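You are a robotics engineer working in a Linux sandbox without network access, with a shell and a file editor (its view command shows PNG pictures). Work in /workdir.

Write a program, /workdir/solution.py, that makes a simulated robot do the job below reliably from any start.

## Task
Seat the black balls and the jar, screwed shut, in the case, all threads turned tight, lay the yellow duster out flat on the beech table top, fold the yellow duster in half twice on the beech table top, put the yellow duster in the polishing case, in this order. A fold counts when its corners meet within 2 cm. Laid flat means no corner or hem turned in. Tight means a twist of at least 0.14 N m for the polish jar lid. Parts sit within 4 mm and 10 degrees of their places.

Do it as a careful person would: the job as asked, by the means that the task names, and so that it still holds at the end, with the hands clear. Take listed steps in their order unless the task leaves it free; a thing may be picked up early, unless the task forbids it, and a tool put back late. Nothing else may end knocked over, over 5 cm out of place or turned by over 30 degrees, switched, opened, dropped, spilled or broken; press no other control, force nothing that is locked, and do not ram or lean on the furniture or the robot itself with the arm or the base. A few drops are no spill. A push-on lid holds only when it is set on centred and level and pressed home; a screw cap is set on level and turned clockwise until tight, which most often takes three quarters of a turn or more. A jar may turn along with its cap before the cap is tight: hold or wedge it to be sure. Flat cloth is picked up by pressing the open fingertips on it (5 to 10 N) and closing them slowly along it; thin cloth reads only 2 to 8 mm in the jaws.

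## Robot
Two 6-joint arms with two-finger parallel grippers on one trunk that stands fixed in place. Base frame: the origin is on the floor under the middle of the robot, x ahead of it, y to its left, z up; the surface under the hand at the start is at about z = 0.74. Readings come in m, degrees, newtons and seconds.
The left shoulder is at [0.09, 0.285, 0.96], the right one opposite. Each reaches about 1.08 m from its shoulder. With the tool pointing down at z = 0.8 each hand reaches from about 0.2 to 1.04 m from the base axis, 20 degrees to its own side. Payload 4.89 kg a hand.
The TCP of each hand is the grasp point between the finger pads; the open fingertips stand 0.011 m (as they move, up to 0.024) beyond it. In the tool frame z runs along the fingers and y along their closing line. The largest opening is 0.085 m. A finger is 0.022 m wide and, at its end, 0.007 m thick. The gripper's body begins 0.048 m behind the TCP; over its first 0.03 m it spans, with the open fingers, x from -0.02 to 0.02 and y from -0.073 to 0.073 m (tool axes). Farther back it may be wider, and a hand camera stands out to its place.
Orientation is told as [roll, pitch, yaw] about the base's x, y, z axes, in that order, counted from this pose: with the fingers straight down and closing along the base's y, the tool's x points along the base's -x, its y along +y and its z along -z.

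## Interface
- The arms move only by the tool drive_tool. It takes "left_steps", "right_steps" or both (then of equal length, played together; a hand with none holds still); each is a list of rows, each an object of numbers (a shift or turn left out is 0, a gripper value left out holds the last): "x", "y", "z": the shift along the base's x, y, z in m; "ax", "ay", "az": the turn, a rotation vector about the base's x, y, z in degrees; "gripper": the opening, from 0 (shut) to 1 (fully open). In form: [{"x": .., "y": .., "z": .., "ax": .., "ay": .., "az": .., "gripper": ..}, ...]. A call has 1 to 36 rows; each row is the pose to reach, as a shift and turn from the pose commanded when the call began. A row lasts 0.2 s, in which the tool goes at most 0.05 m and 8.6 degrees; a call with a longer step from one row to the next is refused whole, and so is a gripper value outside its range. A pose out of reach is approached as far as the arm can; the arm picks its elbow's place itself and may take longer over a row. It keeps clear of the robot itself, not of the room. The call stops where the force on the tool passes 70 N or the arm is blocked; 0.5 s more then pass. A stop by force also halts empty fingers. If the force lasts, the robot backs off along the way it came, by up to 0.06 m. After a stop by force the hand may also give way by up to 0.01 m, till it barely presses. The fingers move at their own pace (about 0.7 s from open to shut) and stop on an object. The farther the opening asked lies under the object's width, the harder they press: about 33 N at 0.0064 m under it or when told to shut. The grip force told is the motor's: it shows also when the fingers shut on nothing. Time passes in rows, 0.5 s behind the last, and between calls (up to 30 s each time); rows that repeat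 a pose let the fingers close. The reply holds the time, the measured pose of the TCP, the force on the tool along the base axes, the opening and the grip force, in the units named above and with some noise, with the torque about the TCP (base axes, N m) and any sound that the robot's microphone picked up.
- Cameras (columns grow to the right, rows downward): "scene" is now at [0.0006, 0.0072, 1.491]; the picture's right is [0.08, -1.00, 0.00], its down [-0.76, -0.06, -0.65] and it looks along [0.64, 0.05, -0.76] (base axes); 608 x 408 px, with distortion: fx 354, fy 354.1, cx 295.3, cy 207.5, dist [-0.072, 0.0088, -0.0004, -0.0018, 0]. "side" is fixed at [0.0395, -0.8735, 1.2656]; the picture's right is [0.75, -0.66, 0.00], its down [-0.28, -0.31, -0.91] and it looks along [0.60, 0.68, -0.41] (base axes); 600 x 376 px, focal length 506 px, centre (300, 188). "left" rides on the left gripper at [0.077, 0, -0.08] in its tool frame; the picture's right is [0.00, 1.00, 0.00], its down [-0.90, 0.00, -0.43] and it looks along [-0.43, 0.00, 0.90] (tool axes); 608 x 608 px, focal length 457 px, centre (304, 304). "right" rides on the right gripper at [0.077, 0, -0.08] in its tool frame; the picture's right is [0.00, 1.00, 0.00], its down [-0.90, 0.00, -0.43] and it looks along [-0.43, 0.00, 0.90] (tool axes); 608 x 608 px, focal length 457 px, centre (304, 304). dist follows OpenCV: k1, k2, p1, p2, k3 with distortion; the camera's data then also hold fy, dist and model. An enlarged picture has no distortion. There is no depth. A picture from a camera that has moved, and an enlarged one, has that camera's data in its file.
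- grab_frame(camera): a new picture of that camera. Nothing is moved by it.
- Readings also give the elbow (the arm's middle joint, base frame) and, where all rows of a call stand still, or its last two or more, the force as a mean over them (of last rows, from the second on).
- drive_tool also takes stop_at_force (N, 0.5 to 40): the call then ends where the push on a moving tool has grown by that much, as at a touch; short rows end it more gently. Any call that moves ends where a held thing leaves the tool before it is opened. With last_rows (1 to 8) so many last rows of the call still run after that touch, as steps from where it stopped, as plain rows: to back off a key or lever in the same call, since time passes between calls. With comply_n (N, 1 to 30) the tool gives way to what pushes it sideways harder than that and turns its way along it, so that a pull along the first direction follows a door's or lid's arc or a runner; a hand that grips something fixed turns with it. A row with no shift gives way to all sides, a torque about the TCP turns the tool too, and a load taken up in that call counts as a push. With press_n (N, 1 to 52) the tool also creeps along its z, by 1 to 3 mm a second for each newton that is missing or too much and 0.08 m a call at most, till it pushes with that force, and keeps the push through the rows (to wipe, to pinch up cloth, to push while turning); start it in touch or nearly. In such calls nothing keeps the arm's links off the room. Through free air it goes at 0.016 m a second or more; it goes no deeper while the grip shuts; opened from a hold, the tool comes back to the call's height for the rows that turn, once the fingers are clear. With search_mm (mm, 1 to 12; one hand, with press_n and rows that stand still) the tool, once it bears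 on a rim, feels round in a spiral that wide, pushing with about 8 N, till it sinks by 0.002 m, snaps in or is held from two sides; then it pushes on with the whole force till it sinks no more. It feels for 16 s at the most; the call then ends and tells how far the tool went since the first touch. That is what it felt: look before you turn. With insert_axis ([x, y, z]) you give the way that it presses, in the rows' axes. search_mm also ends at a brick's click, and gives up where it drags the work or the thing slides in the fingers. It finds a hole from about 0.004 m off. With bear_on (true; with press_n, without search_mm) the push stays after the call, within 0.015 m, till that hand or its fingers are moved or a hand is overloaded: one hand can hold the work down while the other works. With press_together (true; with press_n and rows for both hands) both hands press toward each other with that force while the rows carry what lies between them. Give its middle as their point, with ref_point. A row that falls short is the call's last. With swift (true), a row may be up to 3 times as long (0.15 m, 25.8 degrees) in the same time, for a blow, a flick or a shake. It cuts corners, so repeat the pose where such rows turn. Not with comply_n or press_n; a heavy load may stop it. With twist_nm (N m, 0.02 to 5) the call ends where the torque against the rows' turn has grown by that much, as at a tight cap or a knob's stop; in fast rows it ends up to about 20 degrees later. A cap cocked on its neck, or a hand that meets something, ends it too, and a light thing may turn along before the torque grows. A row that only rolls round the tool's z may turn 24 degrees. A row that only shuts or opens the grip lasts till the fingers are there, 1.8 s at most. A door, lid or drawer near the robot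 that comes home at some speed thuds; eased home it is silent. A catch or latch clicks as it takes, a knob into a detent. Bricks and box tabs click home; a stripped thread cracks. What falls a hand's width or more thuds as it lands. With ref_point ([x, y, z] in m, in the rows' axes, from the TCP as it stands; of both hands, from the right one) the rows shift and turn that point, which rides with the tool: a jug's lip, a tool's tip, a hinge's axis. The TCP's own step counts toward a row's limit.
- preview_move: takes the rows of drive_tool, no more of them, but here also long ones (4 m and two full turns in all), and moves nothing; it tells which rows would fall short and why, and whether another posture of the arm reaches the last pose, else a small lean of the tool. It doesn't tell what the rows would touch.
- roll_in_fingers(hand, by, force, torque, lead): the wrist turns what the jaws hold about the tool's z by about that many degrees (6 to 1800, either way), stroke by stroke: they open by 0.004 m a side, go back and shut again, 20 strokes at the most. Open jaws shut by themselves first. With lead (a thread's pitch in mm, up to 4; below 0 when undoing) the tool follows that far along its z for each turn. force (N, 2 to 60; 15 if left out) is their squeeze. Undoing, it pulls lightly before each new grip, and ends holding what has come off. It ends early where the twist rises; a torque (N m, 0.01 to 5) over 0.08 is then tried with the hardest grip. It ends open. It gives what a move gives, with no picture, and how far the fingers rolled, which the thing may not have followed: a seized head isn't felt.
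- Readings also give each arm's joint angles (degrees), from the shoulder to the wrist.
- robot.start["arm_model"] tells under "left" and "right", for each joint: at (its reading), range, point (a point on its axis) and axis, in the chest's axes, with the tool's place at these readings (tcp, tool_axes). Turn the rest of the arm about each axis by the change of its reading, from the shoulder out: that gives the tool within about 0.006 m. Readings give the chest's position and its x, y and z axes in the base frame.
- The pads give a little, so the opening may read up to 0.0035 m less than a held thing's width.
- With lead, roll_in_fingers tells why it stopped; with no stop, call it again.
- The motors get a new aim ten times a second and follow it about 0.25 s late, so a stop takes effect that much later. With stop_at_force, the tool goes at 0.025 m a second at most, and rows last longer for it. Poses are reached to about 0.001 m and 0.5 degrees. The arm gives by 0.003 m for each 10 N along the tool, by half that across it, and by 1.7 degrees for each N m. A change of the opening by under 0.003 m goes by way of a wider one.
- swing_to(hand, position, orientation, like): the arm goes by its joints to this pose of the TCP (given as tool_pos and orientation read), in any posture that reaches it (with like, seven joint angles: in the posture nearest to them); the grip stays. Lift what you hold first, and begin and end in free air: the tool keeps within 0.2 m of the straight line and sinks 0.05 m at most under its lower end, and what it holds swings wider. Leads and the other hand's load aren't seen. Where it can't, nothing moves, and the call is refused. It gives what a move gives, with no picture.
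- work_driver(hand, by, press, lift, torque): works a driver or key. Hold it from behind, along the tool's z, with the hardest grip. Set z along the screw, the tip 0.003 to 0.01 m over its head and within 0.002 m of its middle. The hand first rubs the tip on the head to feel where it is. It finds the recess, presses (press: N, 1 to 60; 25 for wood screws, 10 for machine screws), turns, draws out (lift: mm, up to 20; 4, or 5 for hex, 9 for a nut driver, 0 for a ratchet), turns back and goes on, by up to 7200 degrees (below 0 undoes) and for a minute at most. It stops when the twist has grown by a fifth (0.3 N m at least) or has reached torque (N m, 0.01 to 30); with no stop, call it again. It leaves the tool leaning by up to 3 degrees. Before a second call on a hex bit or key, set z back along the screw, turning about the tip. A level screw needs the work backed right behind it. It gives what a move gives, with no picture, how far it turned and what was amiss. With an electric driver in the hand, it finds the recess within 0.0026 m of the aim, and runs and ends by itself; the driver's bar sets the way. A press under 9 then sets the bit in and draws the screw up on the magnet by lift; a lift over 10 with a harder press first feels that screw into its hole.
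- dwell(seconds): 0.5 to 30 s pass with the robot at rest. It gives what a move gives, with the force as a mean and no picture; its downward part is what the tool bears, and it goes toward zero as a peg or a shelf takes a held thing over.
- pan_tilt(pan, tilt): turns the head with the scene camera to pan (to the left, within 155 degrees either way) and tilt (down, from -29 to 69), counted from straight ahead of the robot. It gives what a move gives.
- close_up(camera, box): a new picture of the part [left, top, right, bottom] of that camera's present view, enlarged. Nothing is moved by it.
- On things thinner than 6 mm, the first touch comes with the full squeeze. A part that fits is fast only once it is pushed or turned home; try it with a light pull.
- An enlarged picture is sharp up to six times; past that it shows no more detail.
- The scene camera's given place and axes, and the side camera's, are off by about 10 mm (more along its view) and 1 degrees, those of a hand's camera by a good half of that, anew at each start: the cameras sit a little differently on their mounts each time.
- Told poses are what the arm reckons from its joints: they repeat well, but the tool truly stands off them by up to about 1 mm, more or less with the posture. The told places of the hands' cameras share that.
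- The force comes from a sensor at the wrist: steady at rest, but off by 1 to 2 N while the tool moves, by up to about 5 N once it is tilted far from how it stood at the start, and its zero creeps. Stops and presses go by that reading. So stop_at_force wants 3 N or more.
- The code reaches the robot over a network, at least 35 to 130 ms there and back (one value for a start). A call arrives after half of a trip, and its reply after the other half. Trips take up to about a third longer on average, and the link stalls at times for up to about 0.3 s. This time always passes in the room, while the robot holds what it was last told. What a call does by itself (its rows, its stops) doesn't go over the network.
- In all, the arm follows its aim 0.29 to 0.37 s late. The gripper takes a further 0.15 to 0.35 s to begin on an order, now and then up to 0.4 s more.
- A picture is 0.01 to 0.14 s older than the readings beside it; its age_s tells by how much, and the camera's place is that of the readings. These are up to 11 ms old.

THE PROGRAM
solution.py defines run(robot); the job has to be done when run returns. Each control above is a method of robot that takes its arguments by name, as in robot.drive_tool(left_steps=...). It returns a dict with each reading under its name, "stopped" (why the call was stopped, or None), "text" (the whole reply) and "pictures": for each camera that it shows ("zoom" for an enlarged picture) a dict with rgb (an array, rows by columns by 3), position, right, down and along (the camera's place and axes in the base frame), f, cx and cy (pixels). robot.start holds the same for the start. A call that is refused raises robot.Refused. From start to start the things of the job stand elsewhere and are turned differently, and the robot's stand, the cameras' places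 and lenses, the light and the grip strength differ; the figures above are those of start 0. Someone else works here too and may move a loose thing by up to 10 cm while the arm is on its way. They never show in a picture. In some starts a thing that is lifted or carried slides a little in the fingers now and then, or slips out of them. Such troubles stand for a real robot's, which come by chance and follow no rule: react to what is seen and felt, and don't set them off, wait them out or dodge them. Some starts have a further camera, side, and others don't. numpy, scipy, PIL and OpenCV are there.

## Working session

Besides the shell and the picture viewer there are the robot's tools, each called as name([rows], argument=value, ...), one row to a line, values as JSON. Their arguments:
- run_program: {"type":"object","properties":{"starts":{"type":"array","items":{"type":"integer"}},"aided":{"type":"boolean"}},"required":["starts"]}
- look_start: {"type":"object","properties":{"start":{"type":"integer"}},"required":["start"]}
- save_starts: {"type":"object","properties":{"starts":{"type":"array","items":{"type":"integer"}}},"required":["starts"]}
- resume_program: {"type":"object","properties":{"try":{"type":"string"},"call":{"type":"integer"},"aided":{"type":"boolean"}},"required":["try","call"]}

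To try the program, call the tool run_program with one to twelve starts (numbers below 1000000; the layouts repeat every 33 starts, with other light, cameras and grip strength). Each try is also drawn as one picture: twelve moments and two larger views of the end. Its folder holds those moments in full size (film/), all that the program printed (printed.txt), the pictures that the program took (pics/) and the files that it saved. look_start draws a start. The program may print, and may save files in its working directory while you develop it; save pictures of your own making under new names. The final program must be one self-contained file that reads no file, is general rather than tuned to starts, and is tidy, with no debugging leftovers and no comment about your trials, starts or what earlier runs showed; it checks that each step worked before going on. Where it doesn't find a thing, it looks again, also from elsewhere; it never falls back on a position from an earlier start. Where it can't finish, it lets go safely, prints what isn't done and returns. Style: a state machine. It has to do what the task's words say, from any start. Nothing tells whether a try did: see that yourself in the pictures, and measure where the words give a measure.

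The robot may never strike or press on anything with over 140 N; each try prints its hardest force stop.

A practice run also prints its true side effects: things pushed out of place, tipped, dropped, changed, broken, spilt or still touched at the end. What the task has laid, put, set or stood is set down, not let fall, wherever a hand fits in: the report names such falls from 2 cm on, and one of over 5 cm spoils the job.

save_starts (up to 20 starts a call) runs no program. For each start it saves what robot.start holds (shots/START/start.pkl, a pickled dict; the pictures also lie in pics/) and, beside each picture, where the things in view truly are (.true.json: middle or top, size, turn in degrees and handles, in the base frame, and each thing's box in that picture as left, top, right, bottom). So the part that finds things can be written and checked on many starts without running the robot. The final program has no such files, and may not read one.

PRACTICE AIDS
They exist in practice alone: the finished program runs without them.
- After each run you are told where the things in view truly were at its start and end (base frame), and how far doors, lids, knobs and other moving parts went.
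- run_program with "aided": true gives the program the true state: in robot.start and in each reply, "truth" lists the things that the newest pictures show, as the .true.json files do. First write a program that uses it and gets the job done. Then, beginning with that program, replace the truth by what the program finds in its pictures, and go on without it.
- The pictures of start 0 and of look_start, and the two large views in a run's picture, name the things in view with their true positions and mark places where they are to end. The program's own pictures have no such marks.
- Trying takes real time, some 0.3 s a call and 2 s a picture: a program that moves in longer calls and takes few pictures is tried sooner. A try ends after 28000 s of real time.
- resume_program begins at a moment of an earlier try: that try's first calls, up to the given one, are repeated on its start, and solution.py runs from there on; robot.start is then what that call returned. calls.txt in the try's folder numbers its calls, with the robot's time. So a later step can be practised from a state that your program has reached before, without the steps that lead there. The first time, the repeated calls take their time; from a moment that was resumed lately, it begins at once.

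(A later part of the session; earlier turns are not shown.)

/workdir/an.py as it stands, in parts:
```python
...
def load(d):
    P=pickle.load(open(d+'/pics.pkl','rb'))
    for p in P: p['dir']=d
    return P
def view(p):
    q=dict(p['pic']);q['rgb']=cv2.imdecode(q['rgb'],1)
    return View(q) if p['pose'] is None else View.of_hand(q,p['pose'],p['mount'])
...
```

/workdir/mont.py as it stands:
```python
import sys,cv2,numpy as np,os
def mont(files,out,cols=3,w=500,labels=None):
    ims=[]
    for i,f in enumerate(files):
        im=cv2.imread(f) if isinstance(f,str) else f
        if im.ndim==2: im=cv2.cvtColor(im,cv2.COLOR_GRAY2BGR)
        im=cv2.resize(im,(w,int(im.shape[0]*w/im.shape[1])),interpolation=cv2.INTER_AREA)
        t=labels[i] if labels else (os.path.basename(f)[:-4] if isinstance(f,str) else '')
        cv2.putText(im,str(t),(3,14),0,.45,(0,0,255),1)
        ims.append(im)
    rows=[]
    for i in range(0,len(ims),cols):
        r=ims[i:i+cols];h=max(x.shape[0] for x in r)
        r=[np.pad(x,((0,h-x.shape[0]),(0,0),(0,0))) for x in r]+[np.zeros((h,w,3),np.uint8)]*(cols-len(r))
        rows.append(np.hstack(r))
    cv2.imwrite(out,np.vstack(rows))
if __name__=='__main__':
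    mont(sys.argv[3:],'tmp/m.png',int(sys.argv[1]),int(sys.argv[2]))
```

run_program(starts=[0,1,2,3,7,12,20,31], aided=true)

```text
start 0: the program crashed; ended at 297 s after 186 calls; force stops 0; side effects: none; picture: runs/006_start0/film.png
truly, at the start (base frame, m): polish jar middle [0.613, -0.04, 0.763], turned 111.0 degrees; black ball middle [0.502, -0.427, 0.746], turned -173.0 degrees; black ball middle [0.483, -0.158, 0.746], turned -74.0 degrees; polish jar lid middle [0.529, -0.025, 0.746], turned -83.0 degrees; yellow duster middle [0.62, 0.368, 0.761], its own corners [[0.603, 0.38, 0.742], [0.622, 0.272, 0.741], [0.582, 0.434, 0.767], [0.62, 0.468, 0.741]], 19% lying open; beech table top top [0.743, 0.08, 0.74], turned 90.0 degrees; polishing case top [0.679, -0.235, 0.745], turned -90.0 degrees; ball rest middle [0.517, -0.318, 0.744], turned 0.0 degrees; polishing case middle [0.713, -0.235, 0.75], turned -90.0 degrees; light switch rocker middle [1.034, 0.55, 1.143], turned to 7.0 degrees (shut -7.0, open 7.0)
truly, at the end (base frame, m): polish jar middle [0.799, -0.232, 0.767], turned 91.0 degrees; black ball middle [0.799, -0.162, 0.762], turned -154.0 degrees; black ball middle [0.801, -0.302, 0.762], turned -93.0 degrees; polish jar lid middle [0.529, -0.025, 0.746], turned -83.0 degrees; yellow duster middle [0.62, 0.368, 0.761], its own corners [[0.603, 0.38, 0.742], [0.622, 0.272, 0.741], [0.582, 0.434, 0.767], [0.62, 0.468, 0.741]], 19% lying open; beech table top top [0.743, 0.08, 0.74], turned 90.0 degrees; polishing case top [0.674, -0.234, 0.745], turned -89.0 degrees
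truly, parts that move: light switch rocker turns from -7 (shut) to 7 (open) degrees: 7 at the start, 7 to 7 on the way, 7 at the end
the case's rims do not show
the case's rims do not show
the case's rims do not show
Traceback (most recent call last):
  File "solution.py", line 984, in run
    h=g.hand; DBG.log('LIDSTART',g); rig.touch(h,0.03); T('set')
      ^^^^^^
AttributeError: 'bool' object has no attribute 'hand'

start 1: the program crashed; ended at 336 s after 202 calls; force stops 0; side effects: none; picture: runs/006_start1/film.png
truly, at the start (base frame, m): polish jar middle [0.503, -0.173, 0.763], turned -91.0 degrees; black ball middle [0.511, -0.238, 0.751], turned -99.0 degrees; black ball middle [0.538, -0.333, 0.746], turned 11.0 degrees; polish jar lid middle [0.586, -0.031, 0.746], turned 66.0 degrees; yellow duster middle [0.674, 0.459, 0.762], its own corners [[0.671, 0.469, 0.741], [0.635, 0.357, 0.741], [0.63, 0.455, 0.789], [0.727, 0.56, 0.74]], 23% lying open; beech table top top [0.743, 0.08, 0.74], turned 90.0 degrees; polishing case top [0.679, -0.235, 0.745], turned -90.0 degrees; ball rest middle [0.507, -0.258, 0.744], turned -13.0 degrees; polishing case middle [0.713, -0.235, 0.75], turned -90.0 degrees; light switch rocker middle [1.034, 0.55, 1.143], turned to 7.0 degrees (shut -7.0, open 7.0)
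truly, at the end (base frame, m): polish jar middle [0.8, -0.233, 0.767], turned -149.0 degrees; black ball middle [0.511, -0.237, 0.751], turned -99.0 degrees; black ball middle [0.799, -0.163, 0.762], turned 36.0 degrees; polish jar lid middle [0.586, -0.031, 0.746], turned 66.0 degrees; yellow duster middle [0.674, 0.459, 0.762], its own corners [[0.671, 0.469, 0.741], [0.635, 0.357, 0.741], [0.63, 0.455, 0.789], [0.727, 0.56, 0.74]], 23% lying open; beech table top top [0.743, 0.08, 0.74], turned 90.0 degrees; polishing case top [0.674, -0.235, 0.745], turned -89.0 degrees
truly, parts that move: light switch rocker turns from -7 (shut) to 7 (open) degrees: 7 at the start, 7 to 7 on the way, 7 at the end
stopped in row 4 (right hand): the force on the tool changed by as much as was asked; the commanded pose now lies on the row's line, as far along as the tool got
stopped in row 4 (right hand): the force on the tool changed by as much as was asked; the commanded pose now lies on the row's line, as far along as the tool got
stopped in row 4 (right hand): the force on the tool changed by as much as was asked; the commanded pose now lies on the row's line, as far along as the tool got
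the case's rims do not show
the case's rims do not show
the case's rims do not show
Traceback (most recent call last):
  File "solution.py", line 984, in run
    h=g.hand; DBG.log('LIDSTART',g); rig.touch(h,0.03); T('set')
      ^^^^^^
AttributeError: 'bool' object has no attribute 'hand'

start 2: the program crashed; ended at 311 s after 188 calls; force stops 0; side effects: none; picture: runs/006_start2/film.png
truly, at the start (base frame, m): polish jar middle [0.652, 0.035, 0.763], turned -136.0 degrees; black ball middle [0.548, -0.361, 0.746], turned 118.0 degrees; black ball middle [0.534, -0.095, 0.746], turned 177.0 degrees; polish jar lid middle [0.577, -0.165, 0.746], turned -103.0 degrees; yellow duster middle [0.786, 0.46, 0.76], its own corners [[0.779, 0.459, 0.741], [0.811, 0.339, 0.751], [0.754, 0.451, 0.801], [0.797, 0.587, 0.741]], 24% lying open; beech table top top [0.793, 0.13, 0.74], turned 90.0 degrees; polishing case top [0.729, -0.185, 0.745], turned -90.0 degrees; ball rest middle [0.567, -0.268, 0.744], turned 0.0 degrees; polishing case middle [0.763, -0.185, 0.75], turned -90.0 degrees
truly, at the end (base frame, m): polish jar middle [0.851, -0.182, 0.767], turned -150.0 degrees; black ball middle [0.85, -0.253, 0.762], turned 129.0 degrees; black ball middle [0.851, -0.113, 0.762], turned 157.0 degrees; polish jar lid middle [0.577, -0.165, 0.746], turned -103.0 degrees; yellow duster middle [0.786, 0.46, 0.76], its own corners [[0.779, 0.459, 0.741], [0.811, 0.339, 0.751], [0.754, 0.451, 0.801], [0.797, 0.587, 0.741]], 24% lying open; beech table top top [0.793, 0.13, 0.74], turned 90.0 degrees; polishing case top [0.725, -0.183, 0.745], turned -90.0 degrees
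the case's rims do not show
the case's rims do not show
the case's rims do not show
Traceback (most recent call last):
  File "solution.py", line 984, in run
    h=g.hand; DBG.log('LIDSTART',g); rig.touch(h,0.03); T('set')
      ^^^^^^
AttributeError: 'bool' object has no attribute 'hand'

start 3: the program crashed; ended at 169 s after 111 calls; force stops 0; side effects: none; picture: runs/006_start3/film.png
truly, at the start (base frame, m): polish jar middle [0.606, -0.455, 0.763], turned -111.0 degrees; black ball middle [0.71, -0.464, 0.746], turned 165.0 degrees; black ball middle [0.658, -0.037, 0.746], turned -55.0 degrees; polish jar lid middle [0.723, -0.019, 0.746], turned -124.0 degrees; yellow duster middle [0.77, 0.311, 0.76], its own corners [[0.752, 0.31, 0.745], [0.776, 0.208, 0.742], [0.724, 0.309, 0.802], [0.814, 0.446, 0.743]], 19% lying open; beech table top top [0.843, 0.03, 0.74], turned 90.0 degrees; polishing case top [0.779, -0.285, 0.745], turned -90.0 degrees; ball rest middle [0.617, -0.368, 0.744], turned 0.0 degrees
truly, at the end (base frame, m): polish jar middle [0.905, -0.285, 0.767], turned -151.0 degrees; black ball middle [0.905, -0.214, 0.762], turned 179.0 degrees; black ball middle [0.906, -0.355, 0.762], turned -71.0 degrees; polish jar lid middle [0.723, -0.019, 0.746], turned -124.0 degrees; yellow duster middle [0.77, 0.311, 0.76], its own corners [[0.752, 0.31, 0.745], [0.776, 0.208, 0.742], [0.724, 0.309, 0.802], [0.814, 0.446, 0.743]], 19% lying open; beech table top top [0.843, 0.03, 0.74], turned 90.0 degrees; polishing case top [0.779, -0.285, 0.745], turned -90.0 degrees
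the case is not in sight
Traceback (most recent call last):
  File "solution.py", line 981, in run
    try: g=f(); break
           ~^^
  File "solution.py", line 979, in <lambda>
    for f in (p.seat_balls,p.seat_balls,p.seat_jar,lambda:(b.see_case(),p.bring(LID,p.seats(LID)[0],.05))[1]):
                                                           ~~~~~~~~~~^^
  File "solution.py", line 781, in see_case
    view = self.overview(self.case.to_base(POCKET_AT - (0.015, 0)), 0.26, hand, turn)
                         ^^^^^^^^^^^^^^^^^
AttributeError: 'NoneType' object has no attribute 'to_base'

start 7: the program ran to its end; ended at 464 s after 267 calls; force stops 0; side effects: none; picture: runs/006_start7/film.png
truly, at the start (base frame, m): polish jar middle [0.464, -0.13, 0.762], turned 63.0 degrees; black ball middle [0.507, -0.438, 0.746], turned -16.0 degrees; black ball middle [0.533, -0.221, 0.746], turned 129.0 degrees; polish jar lid middle [0.666, -0.063, 0.746], turned 150.0 degrees; yellow duster middle [0.69, 0.392, 0.757], its own corners [[0.688, 0.4, 0.741], [0.64, 0.299, 0.742], [0.712, 0.32, 0.741], [0.771, 0.489, 0.741]], 28% lying open; beech table top top [0.743, 0.03, 0.74], turned 90.0 degrees; polishing case top [0.679, -0.285, 0.745], turned -90.0 degrees; ball rest middle [0.517, -0.368, 0.744], turned 0.0 degrees; polishing case middle [0.713, -0.285, 0.75], turned -90.0 degrees
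truly, at the end (base frame, m): polish jar middle [0.701, -0.272, 0.766], turned 23.0 degrees; black ball middle [0.805, -0.214, 0.762], turned 43.0 degrees; black ball middle [0.805, -0.355, 0.762], turned 113.0 degrees; polish jar lid middle [0.804, -0.285, 0.751], turned 105.0 degrees; yellow duster middle [0.69, 0.392, 0.757], its own corners [[0.688, 0.4, 0.741], [0.64, 0.299, 0.742], [0.712, 0.32, 0.741], [0.771, 0.489, 0.741]], 28% lying open; beech table top top [0.743, 0.03, 0.74], turned 90.0 degrees; polishing case top [0.679, -0.285, 0.745], turned -90.0 degrees; polishing case middle [0.713, -0.285, 0.75], turned -90.0 degrees; ball rest middle [0.517, -0.368, 0.744], turned 0.0 degrees
truly, parts that move: door lever turns from 0 (shut) to 40 (open) degrees: -0 at the start, -0 to -0 on the way, -0 at the end
stopped in row 17 (right hand): the held thing left the tool; the commanded pose is now the measured one
no loose jar is in sight
no loose jar is in sight

start 12: the program crashed; ended at 253 s after 153 calls; force stops 0; side effects: none; picture: runs/006_start12/film.png
truly, at the start (base frame, m): polish jar middle [0.708, -0.464, 0.763], turned -115.0 degrees; black ball middle [0.599, -0.207, 0.746], turned -95.0 degrees; black ball middle [0.578, -0.326, 0.751], turned -79.0 degrees; polish jar lid middle [0.672, -0.104, 0.746], turned -151.0 degrees; yellow duster middle [0.776, 0.351, 0.762], its own corners [[0.786, 0.357, 0.74], [0.767, 0.25, 0.742], [0.723, 0.362, 0.765], [0.825, 0.466, 0.741]], 23% lying open; beech table top top [0.793, 0.03, 0.74], turned 90.0 degrees; polishing case top [0.729, -0.285, 0.745], turned -90.0 degrees; ball rest middle [0.571, -0.306, 0.744], turned 23.0 degrees; polishing case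 middle [0.763, -0.285, 0.75], turned -90.0 degrees
truly, at the end (base frame, m): polish jar middle [0.85, -0.282, 0.767], turned -90.0 degrees; black ball middle [0.851, -0.353, 0.762], turned -90.0 degrees; black ball middle [0.851, -0.213, 0.762], turned -82.0 degrees; polish jar lid middle [0.672, -0.104, 0.746], turned -151.0 degrees; yellow duster middle [0.776, 0.351, 0.762], its own corners [[0.786, 0.357, 0.74], [0.767, 0.25, 0.742], [0.723, 0.362, 0.765], [0.825, 0.466, 0.741]], 23% lying open; beech table top top [0.793, 0.03, 0.74], turned 90.0 degrees; polishing case top [0.724, -0.283, 0.745], turned -90.0 degrees
the case's rims do not show
the case is not in sight
Traceback (most recent call last):
  File "solution.py", line 981, in run
    try: g=f(); break
           ~^^
  File "solution.py", line 979, in <lambda>
    for f in (p.seat_balls,p.seat_balls,p.seat_jar,lambda:(b.see_case(),p.bring(LID,p.seats(LID)[0],.05))[1]):
                                                           ~~~~~~~~~~^^
  File "solution.py", line 781, in see_case
    view = self.overview(self.case.to_base(POCKET_AT - (0.015, 0)), 0.26, hand, turn)
                         ^^^^^^^^^^^^^^^^^
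AttributeError: 'NoneType' object has no attribute 'to_base'

start 20: the program ran to its end; ended at 327 s after 182 calls; force stops 0; side effects: none; picture: runs/006_start20/film.png
truly, at the start (base frame, m): polish jar middle [0.673, -0.099, 0.763], turned -171.0 degrees; black ball middle [0.765, -0.329, 0.746], turned 27.0 degrees; polish jar lid middle [0.673, -0.18, 0.746], turned -36.0 degrees; yellow duster middle [0.851, 0.407, 0.759], its own corners [[0.865, 0.403, 0.741], [0.836, 0.302, 0.746], [0.847, 0.419, 0.797], [0.901, 0.54, 0.741]], 24% lying open; beech table top top [0.893, 0.13, 0.74], turned 90.0 degrees; polishing case top [0.829, -0.185, 0.745], turned -90.0 degrees; ball rest middle [0.667, -0.268, 0.744], turned 0.0 degrees; polishing case middle [0.863, -0.185, 0.75], turned -90.0 degrees
truly, at the end (base frame, m): polish jar middle [0.673, -0.099, 0.763], turned -171.0 degrees; black ball middle [0.955, -0.114, 0.762], turned -17.0 degrees; black ball middle [0.955, -0.255, 0.762], turned -160.0 degrees; polish jar lid middle [0.956, -0.185, 0.751], turned -97.0 degrees; yellow duster middle [0.851, 0.407, 0.759], its own corners [[0.865, 0.403, 0.741], [0.836, 0.302, 0.746], [0.847, 0.419, 0.797], [0.901, 0.54, 0.741]], 24% lying open; beech table top top [0.893, 0.13, 0.74], turned 90.0 degrees; polishing case top [0.829, -0.185, 0.745], turned -90.0 degrees; polishing case middle [0.863, -0.185, 0.75], turned -90.0 degrees; ball rest middle [0.667, -0.268, 0.744], turned 0.0 degrees
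the jar is no longer where it was seen
the jar is no longer where it was seen
the jar is no longer where it was seen

start 31: the program ran to its end; ended at 455 s after 270 calls; force stops 0; side effects: none; picture: runs/006_start31/film.png
truly, at the start (base frame, m): polish jar middle [0.706, -0.131, 0.763], turned 15.0 degrees; black ball middle [0.685, -0.198, 0.746], turned -125.0 degrees; black ball middle [0.759, 0.073, 0.746], turned -46.0 degrees; polish jar lid middle [0.823, -0.358, 0.746], turned 70.0 degrees; yellow duster middle [0.896, 0.485, 0.76], its own corners [[0.929, 0.459, 0.741], [0.864, 0.374, 0.759], [0.867, 0.515, 0.79], [0.945, 0.629, 0.741]], 26% lying open; beech table top top [0.943, 0.13, 0.74], turned 90.0 degrees; polishing case top [0.879, -0.185, 0.745], turned -90.0 degrees; ball rest middle [0.717, -0.268, 0.744], turned 0.0 degrees; polishing case middle [0.913, -0.185, 0.75], turned -90.0 degrees
truly, at the end (base frame, m): polish jar middle [0.706, -0.131, 0.763], turned 15.0 degrees; black ball middle [0.964, -0.164, 0.751], turned -117.0 degrees; black ball middle [1.008, -0.117, 0.762], turned -90.0 degrees; polish jar lid middle [1.007, -0.186, 0.751], turned 43.0 degrees; yellow duster middle [0.896, 0.485, 0.76], its own corners [[0.929, 0.459, 0.741], [0.864, 0.374, 0.759], [0.867, 0.515, 0.79], [0.945, 0.629, 0.741]], 26% lying open; beech table top top [0.943, 0.13, 0.74], turned 90.0 degrees; polishing case top [0.881, -0.186, 0.745], turned -91.0 degrees; polishing case middle [0.915, -0.186, 0.75], turned -91.0 degrees; ball rest middle [0.717, -0.268, 0.744], turned 0.0 degrees
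stopped in row 12 (right hand): the held thing left the tool; the commanded pose is now the measured one
stopped in row 4 (right hand): the force on the tool changed by as much as was asked; the commanded pose now lies on the row's line, as far along as the tool got
stopped in row 4 (right hand): the force on the tool changed by as much as was asked; the commanded pose now lies on the row's line, as far along as the tool got
stopped in row 4 (right hand): the force on the tool changed by as much as was asked; the commanded pose now lies on the row's line, as far along as the tool got
the jar is no longer where it was seen
the jar is no longer where it was seen
the jar is no longer where it was seen
```

```bash
cd /workdir && grep -v -E "dwell|grab_frame" runs/006_start0/log.txt | sed -n '22,78p' | cut -c1-290
```

```text
#47 t69.6 grasp ball [0.5019, -0.4267, 0.0] Grasp(hand='right', yaw=np.float64(-15.000000000000025), seat_yaw=0.6619071300402359, pitch=0)
#48 t72.2   . drive_tool {'right_steps': 4} r [0.5014, -0.427, 0.8166] [-15.2, 0.1, 0.2] w 0.0283 g 0.0000 F [-0.7, 0.2, 0.7] Tz 0.0000 
#49 t72.2 hover [0.5018, -0.4265, 0.0] [0.4451, -0.4482, 0.0]
#50 t73.4   . drive_tool {'right_steps': 2} r [0.5025, -0.4268, 0.7838] [-14.7, -0.1, -0.5] w 0.0283 g 0.0000 F [-0.5, -0.3, 0.6] Tz 0.0000 
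#51 t74.9   . drive_tool {'right_steps': 4, 'stop_at_force': 6} r [0.5018, -0.4263, 0.7657] [-15.2, -0.2, 0.1] w 0.0283 g 0.1000 F [-0.2, 0.5, 0.3] Tz 0.0100 
#52 t77.2   . drive_tool {'right_steps': 4} r [0.5016, -0.4264, 0.7658] [-15.2, 0.3, 0.1] w 0.0123 g 19.6000 F [-0.6, -0.2, 0.3] Tz 0.0000 
#54 t82.3   . drive_tool {'right_steps': 22} r [0.8042, -0.1638, 0.7935] [0.7, -0.5, -0.1] w 0.0123 g 19.3000 F [-0.5, 0.3, 0.7] Tz 0.0000 
#56 t84.1   . drive_tool {'right_steps': 6, 'stop_at_force': 4.0} r [0.804, -0.1639, 0.7843] [0.7, -0.5, -0.1] w 0.0123 g 19.7000 F [-0.5, -0.5, 1.5] Tz 0.0100 stopped in row 6 (right hand): the force on the tool changed by as much as was asked; the commanded pose now lies on the row's lin
#57 t85.9   . drive_tool {'right_steps': 2} r [0.804, -0.1639, 0.7843] [0.7, -0.5, -0.1] w 0.0272 g 0.0000 F [-0.1, -0.6, 0.7] Tz 0.0000 
#58 t87.2   . drive_tool {'right_steps': 3} r [0.804, -0.1639, 0.824] [0.7, -0.3, -0.1] w 0.0272 g 0.0000 F [-0.8, -0.1, -0.5] Tz -0.0100 
#59 t88.8   . drive_tool {'right_steps': 5} r [0.7961, -0.2347, 0.9105] [3.7, 0.1, 0.1] w 0.0852 g 0.1000 F [-0.2, 0.1, 0.1] Tz -0.0200 
#61 t89.8 case [0.7129, -0.2355] 0.6469 0.7486
#62 t93.0   . drive_tool {'right_steps': 10} r [0.5088, -0.4292, 0.9096] [-18.3, 0.1, 0.3] w 0.0852 g 0.2000 F [-0.2, -0.6, -0.1] Tz 0.0000 
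#65 t96.7   . drive_tool {'right_steps': 9} r [0.4859, -0.1567, 0.9109] [16.1, -0.1, -0.1] w 0.0852 g 0.2000 F [-1.0, 0.3, 0.3] Tz 0.0000 
#67 t97.8 grasp ball [0.483, -0.1573, 0.0] Grasp(hand='right', yaw=np.float64(15.000000000000004), seat_yaw=0.6468574037271315, pitch=0)
#68 t100.3   . drive_tool {'right_steps': 4} r [0.4831, -0.157, 0.8154] [15.1, 0.2, -0.0] w 0.0289 g 0.1000 F [-0.5, 0.4, 0.4] Tz 0.0000 
#69 t100.3 hover [0.483, -0.1571, 0.0]
#70 t101.4   . drive_tool {'right_steps': 2} r [0.483, -0.1573, 0.784] [15.1, 0.0, -0.1] w 0.0289 g 0.1000 F [-0.5, -0.1, 0.1] Tz 0.0000 
#71 t102.9   . drive_tool {'right_steps': 4, 'stop_at_force': 6} r [0.4829, -0.1572, 0.7663] [15.1, 0.0, -0.1] w 0.0289 g 0.0000 F [-1.1, -0.4, 0.1] Tz 0.0100 
#72 t105.1   . drive_tool {'right_steps': 4} r [0.4829, -0.1571, 0.7664] [15.0, 0.0, -0.1] w 0.0123 g 21.3000 F [-0.6, 0.1, 0.2] Tz 0.0100 
#74 t109.8   . drive_tool {'right_steps': 20} r [0.8062, -0.3048, 0.7939] [0.8, -0.0, 0.1] w 0.0123 g 21.6000 F [-0.2, 0.4, 0.2] Tz 0.0000 
#76 t111.6   . drive_tool {'right_steps': 6, 'stop_at_force': 4.0} r [0.8066, -0.3044, 0.7841] [0.8, -0.0, 0.1] w 0.0123 g 20.6000 F [-0.5, -0.1, 2.0] Tz 0.0100 stopped in row 6 (right hand): the force on the tool changed by as much as was asked; the commanded pose now lies on the row's li
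#77 t113.4   . drive_tool {'right_steps': 2} r [0.8065, -0.3043, 0.7842] [0.7, -0.0, 0.2] w 0.0268 g 0.1000 F [-0.4, -0.8, 0.1] Tz 0.0200 
#78 t114.7   . drive_tool {'right_steps': 3} r [0.8065, -0.3044, 0.8243] [0.7, -0.0, 0.2] w 0.0272 g 0.1000 F [-0.6, -0.2, -0.3] Tz -0.0200 
#79 t116.5   . drive_tool {'right_steps': 5} r [0.7954, -0.2344, 0.9099] [3.8, -0.1, -0.1] w 0.0852 g 0.1000 F [-0.6, -0.2, 0.0] Tz -0.0100 
#81 t117.5 case [0.7131, -0.2355] 0.6257 0.7485
#82 t120.2   . drive_tool {'right_steps': 8} r [0.6155, -0.0365, 0.9099] [23.3, -0.2, 0.0] w 0.0852 g 0.1000 F [-0.8, -1.0, 0.2] Tz 0.0000 
#84 t121.3 grasp jar [0.6129, -0.0392, 0.0] Grasp(hand='right', yaw=np.float64(21.999999999999993), seat_yaw=0.6256950734823051, pitch=0)
#85 t123.3   . drive_tool {'right_steps': 4} r [0.6129, -0.0389, 0.8315] [22.1, 0.4, 0.2] w 0.0572 g 0.0000 F [-0.8, -0.1, 0.6] Tz 0.0100 
#86 t123.3 hover [0.613, -0.0393, 0.0]
#87 t124.3   . drive_tool {'right_steps': 1} r [0.6128, -0.0399, 0.8154] [22.1, -0.1, 0.1] w 0.0572 g 0.1000 F [-0.8, 0.2, 0.4] Tz 0.0100 
#88 t126.6   . drive_tool {'right_steps': 7, 'stop_at_force': 6} r [0.6129, -0.0393, 0.7813] [21.6, -0.2, -0.4] w 0.0572 g 0.1000 F [-0.1, -0.2, 0.7] Tz 0.0100 
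#89 t128.7   . drive_tool {'right_steps': 4} r [0.613, -0.0393, 0.7815] [21.6, -0.1, -0.0] w 0.0420 g 30.8000 F [-0.3, -0.6, 0.3] Tz 0.0100 
#91 t132.6   . drive_tool {'right_steps': 16} r [0.8058, -0.234, 0.8088] [0.8, 0.0, -0.1] w 0.0420 g 30.2000 F [0.1, -0.2, 0.4] Tz 0.0000 
#93 t134.4   . drive_tool {'right_steps': 11, 'stop_at_force': 4.0} r [0.8052, -0.2344, 0.7995] [0.8, 0.0, -0.1] w 0.0420 g 30.8000 F [-1.5, -1.2, -0.6] Tz -0.0200 stopped in row 6 (right hand): the force on the tool changed by as much as was asked; the commanded pose now lies on the row's
#93 t134.4 jar over home [-0.0, 0.0001, 0.0134]
#94 t152.4   . drive_tool {'right_steps': 4, 'press_n': 10, 'search_mm': 5, 'insert_axis': [0, 0, -1]} r [0.7995, -0.2317, 0.7862] [0.9, 0.0, -0.4] w 0.0420 g 31.4000 F [-2.1, -5.5, 8.6] Tz 0.0600 the right tool went since the first touch: [-0.0057, 0.0026, -0.0001]
#94 t152.4 jar over home [-0.0057, 0.0028, 0.0001]
#95 t154.7   . drive_tool {'right_steps': 2} r [0.7995, -0.2317, 0.7861] [0.9, -0.1, -0.4] w 0.0556 g 0.1000 F [-1.3, -1.0, 0.3] Tz 0.0000 
#96 t155.9   . drive_tool {'right_steps': 3} r [0.7997, -0.2299, 0.8224] [0.9, -0.1, -0.4] w 0.0556 g 0.1000 F [-1.2, -0.7, -0.4] Tz 0.0000 
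#97 t157.4   . drive_tool {'right_steps': 4} r [0.7962, -0.234, 0.9106] [4.0, 0.1, 0.2] w 0.0852 g 0.1000 F [-0.3, -1.1, -0.4] Tz -0.0100 
#99 t158.4 case [0.7146, -0.2342] 1.5861 0.3797
#100 t162.0   . drive_tool {'right_steps': 14} r [0.4829, -0.574, 1.09] [-37.3, -0.2, 0.1] w 0.0852 g 0.1000 F [-0.2, 0.0, 0.0] Tz 0.0000 
#101 t164.1   . drive_tool {'left_steps': 7} l [0.5529, 0.3966, 1.1891] [12.9, -0.1, 0.1] w 0.0852 g 0.1000 F [-0.4, 0.9, 0.0] Tz 0.0400 
#104 t167.8   . drive_tool {'left_steps': 10} l [0.5559, 0.0781, 1.1891] [-21.7, -0.0, -0.1] w 0.0852 g 0.1000 F [-0.3, -0.1, -0.6] Tz 0.0100 
#107 t172.4   . drive_tool {'left_steps': 14} l [0.4826, 0.5739, 1.0899] [37.2, -0.1, 0.2] w 0.0852 g 0.2000 F [-0.2, 0.7, 0.3] Tz 0.0100 
#108 t175.2   . drive_tool {'right_steps': 10} r [0.5507, -0.28, 1.189] [0.7, 0.3, 0.2] w 0.0852 g 0.1000 F [-0.7, -0.9, 0.4] Tz -0.0100 
#110 t176.2 case [0.7064, -0.232] 1.4442 0.3101
#111 t179.8   . drive_tool {'right_steps': 11} r [0.7896, -0.2298, 0.9102] [4.2, 0.0, 0.0] w 0.0852 g 0.0000 F [-0.7, -0.5, 0.9] Tz -0.0200 
#113 t180.8 case [0.7151, -0.2338] 1.3603 0.4233
#114 t184.2   . drive_tool {'right_steps': 13} r [0.4831, -0.5735, 1.0893] [-36.9, 0.1, 0.1] w 0.0852 g 0.0000 F [-0.5, -0.9, 0.6] Tz 0.0000 
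#115 t186.3   . drive_tool {'left_steps': 7} l [0.5538, 0.3965, 1.1888] [13.3, 0.1, 0.0] w 0.0852 g 0.0000 F [-0.6, 0.8, 0.4] Tz 0.0300 
#118 t190.2   . drive_tool {'left_steps': 10} l [0.5561, 0.0786, 1.1892] [-21.7, 0.0, 0.3] w 0.0852 g 0.0000 F [0.0, 0.4, 0.0] Tz 0.0100 
#121 t194.8   . drive_tool {'left_steps': 14} l [0.4824, 0.5742, 1.0906] [37.1, 0.2, -0.1] w 0.0852 g 0.1000 F [0.0, 0.3, 0.1] Tz 0.0300 
#122 t197.4   . drive_tool {'right_steps': 10} r [0.5513, -0.2798, 1.1892] [0.3, 0.0, -0.3] w 0.0852 g 0.0000 F [-0.4, -1.2, 0.3] Tz 0.0100 
#124 t198.5 case [0.7064, -0.2318] 1.4951 0.3095
#124 t198.5 SETBACK the case's rims do not show
```

```bash
cd /workdir && cat > tmp/b.py <<'E'
from an import *
ims=[];lab=[]
def add(s,tag,k):
    P=[p for p in load(f'runs/006_start{s}') if p['tag']==tag];p=P[k];ims.append(view(p).rgb[...,::-1].copy());lab.append(f"{s} {tag} #{p['n']}")
for a in [(0,'case',3),(0,'held ball',0),(0,'brought ball',0),(0,'held jar',0),(0,'brought jar',0),(20,'hover jar',0),(7,'case',3),(7,'held lid',0),(7,'brought lid',0),(31,'hover ball',-1)]: add(*a)
mont(ims,'tmp/m.png',5,380,lab)
E
python3 - < tmp/b.py
```

```text
(no output)
```

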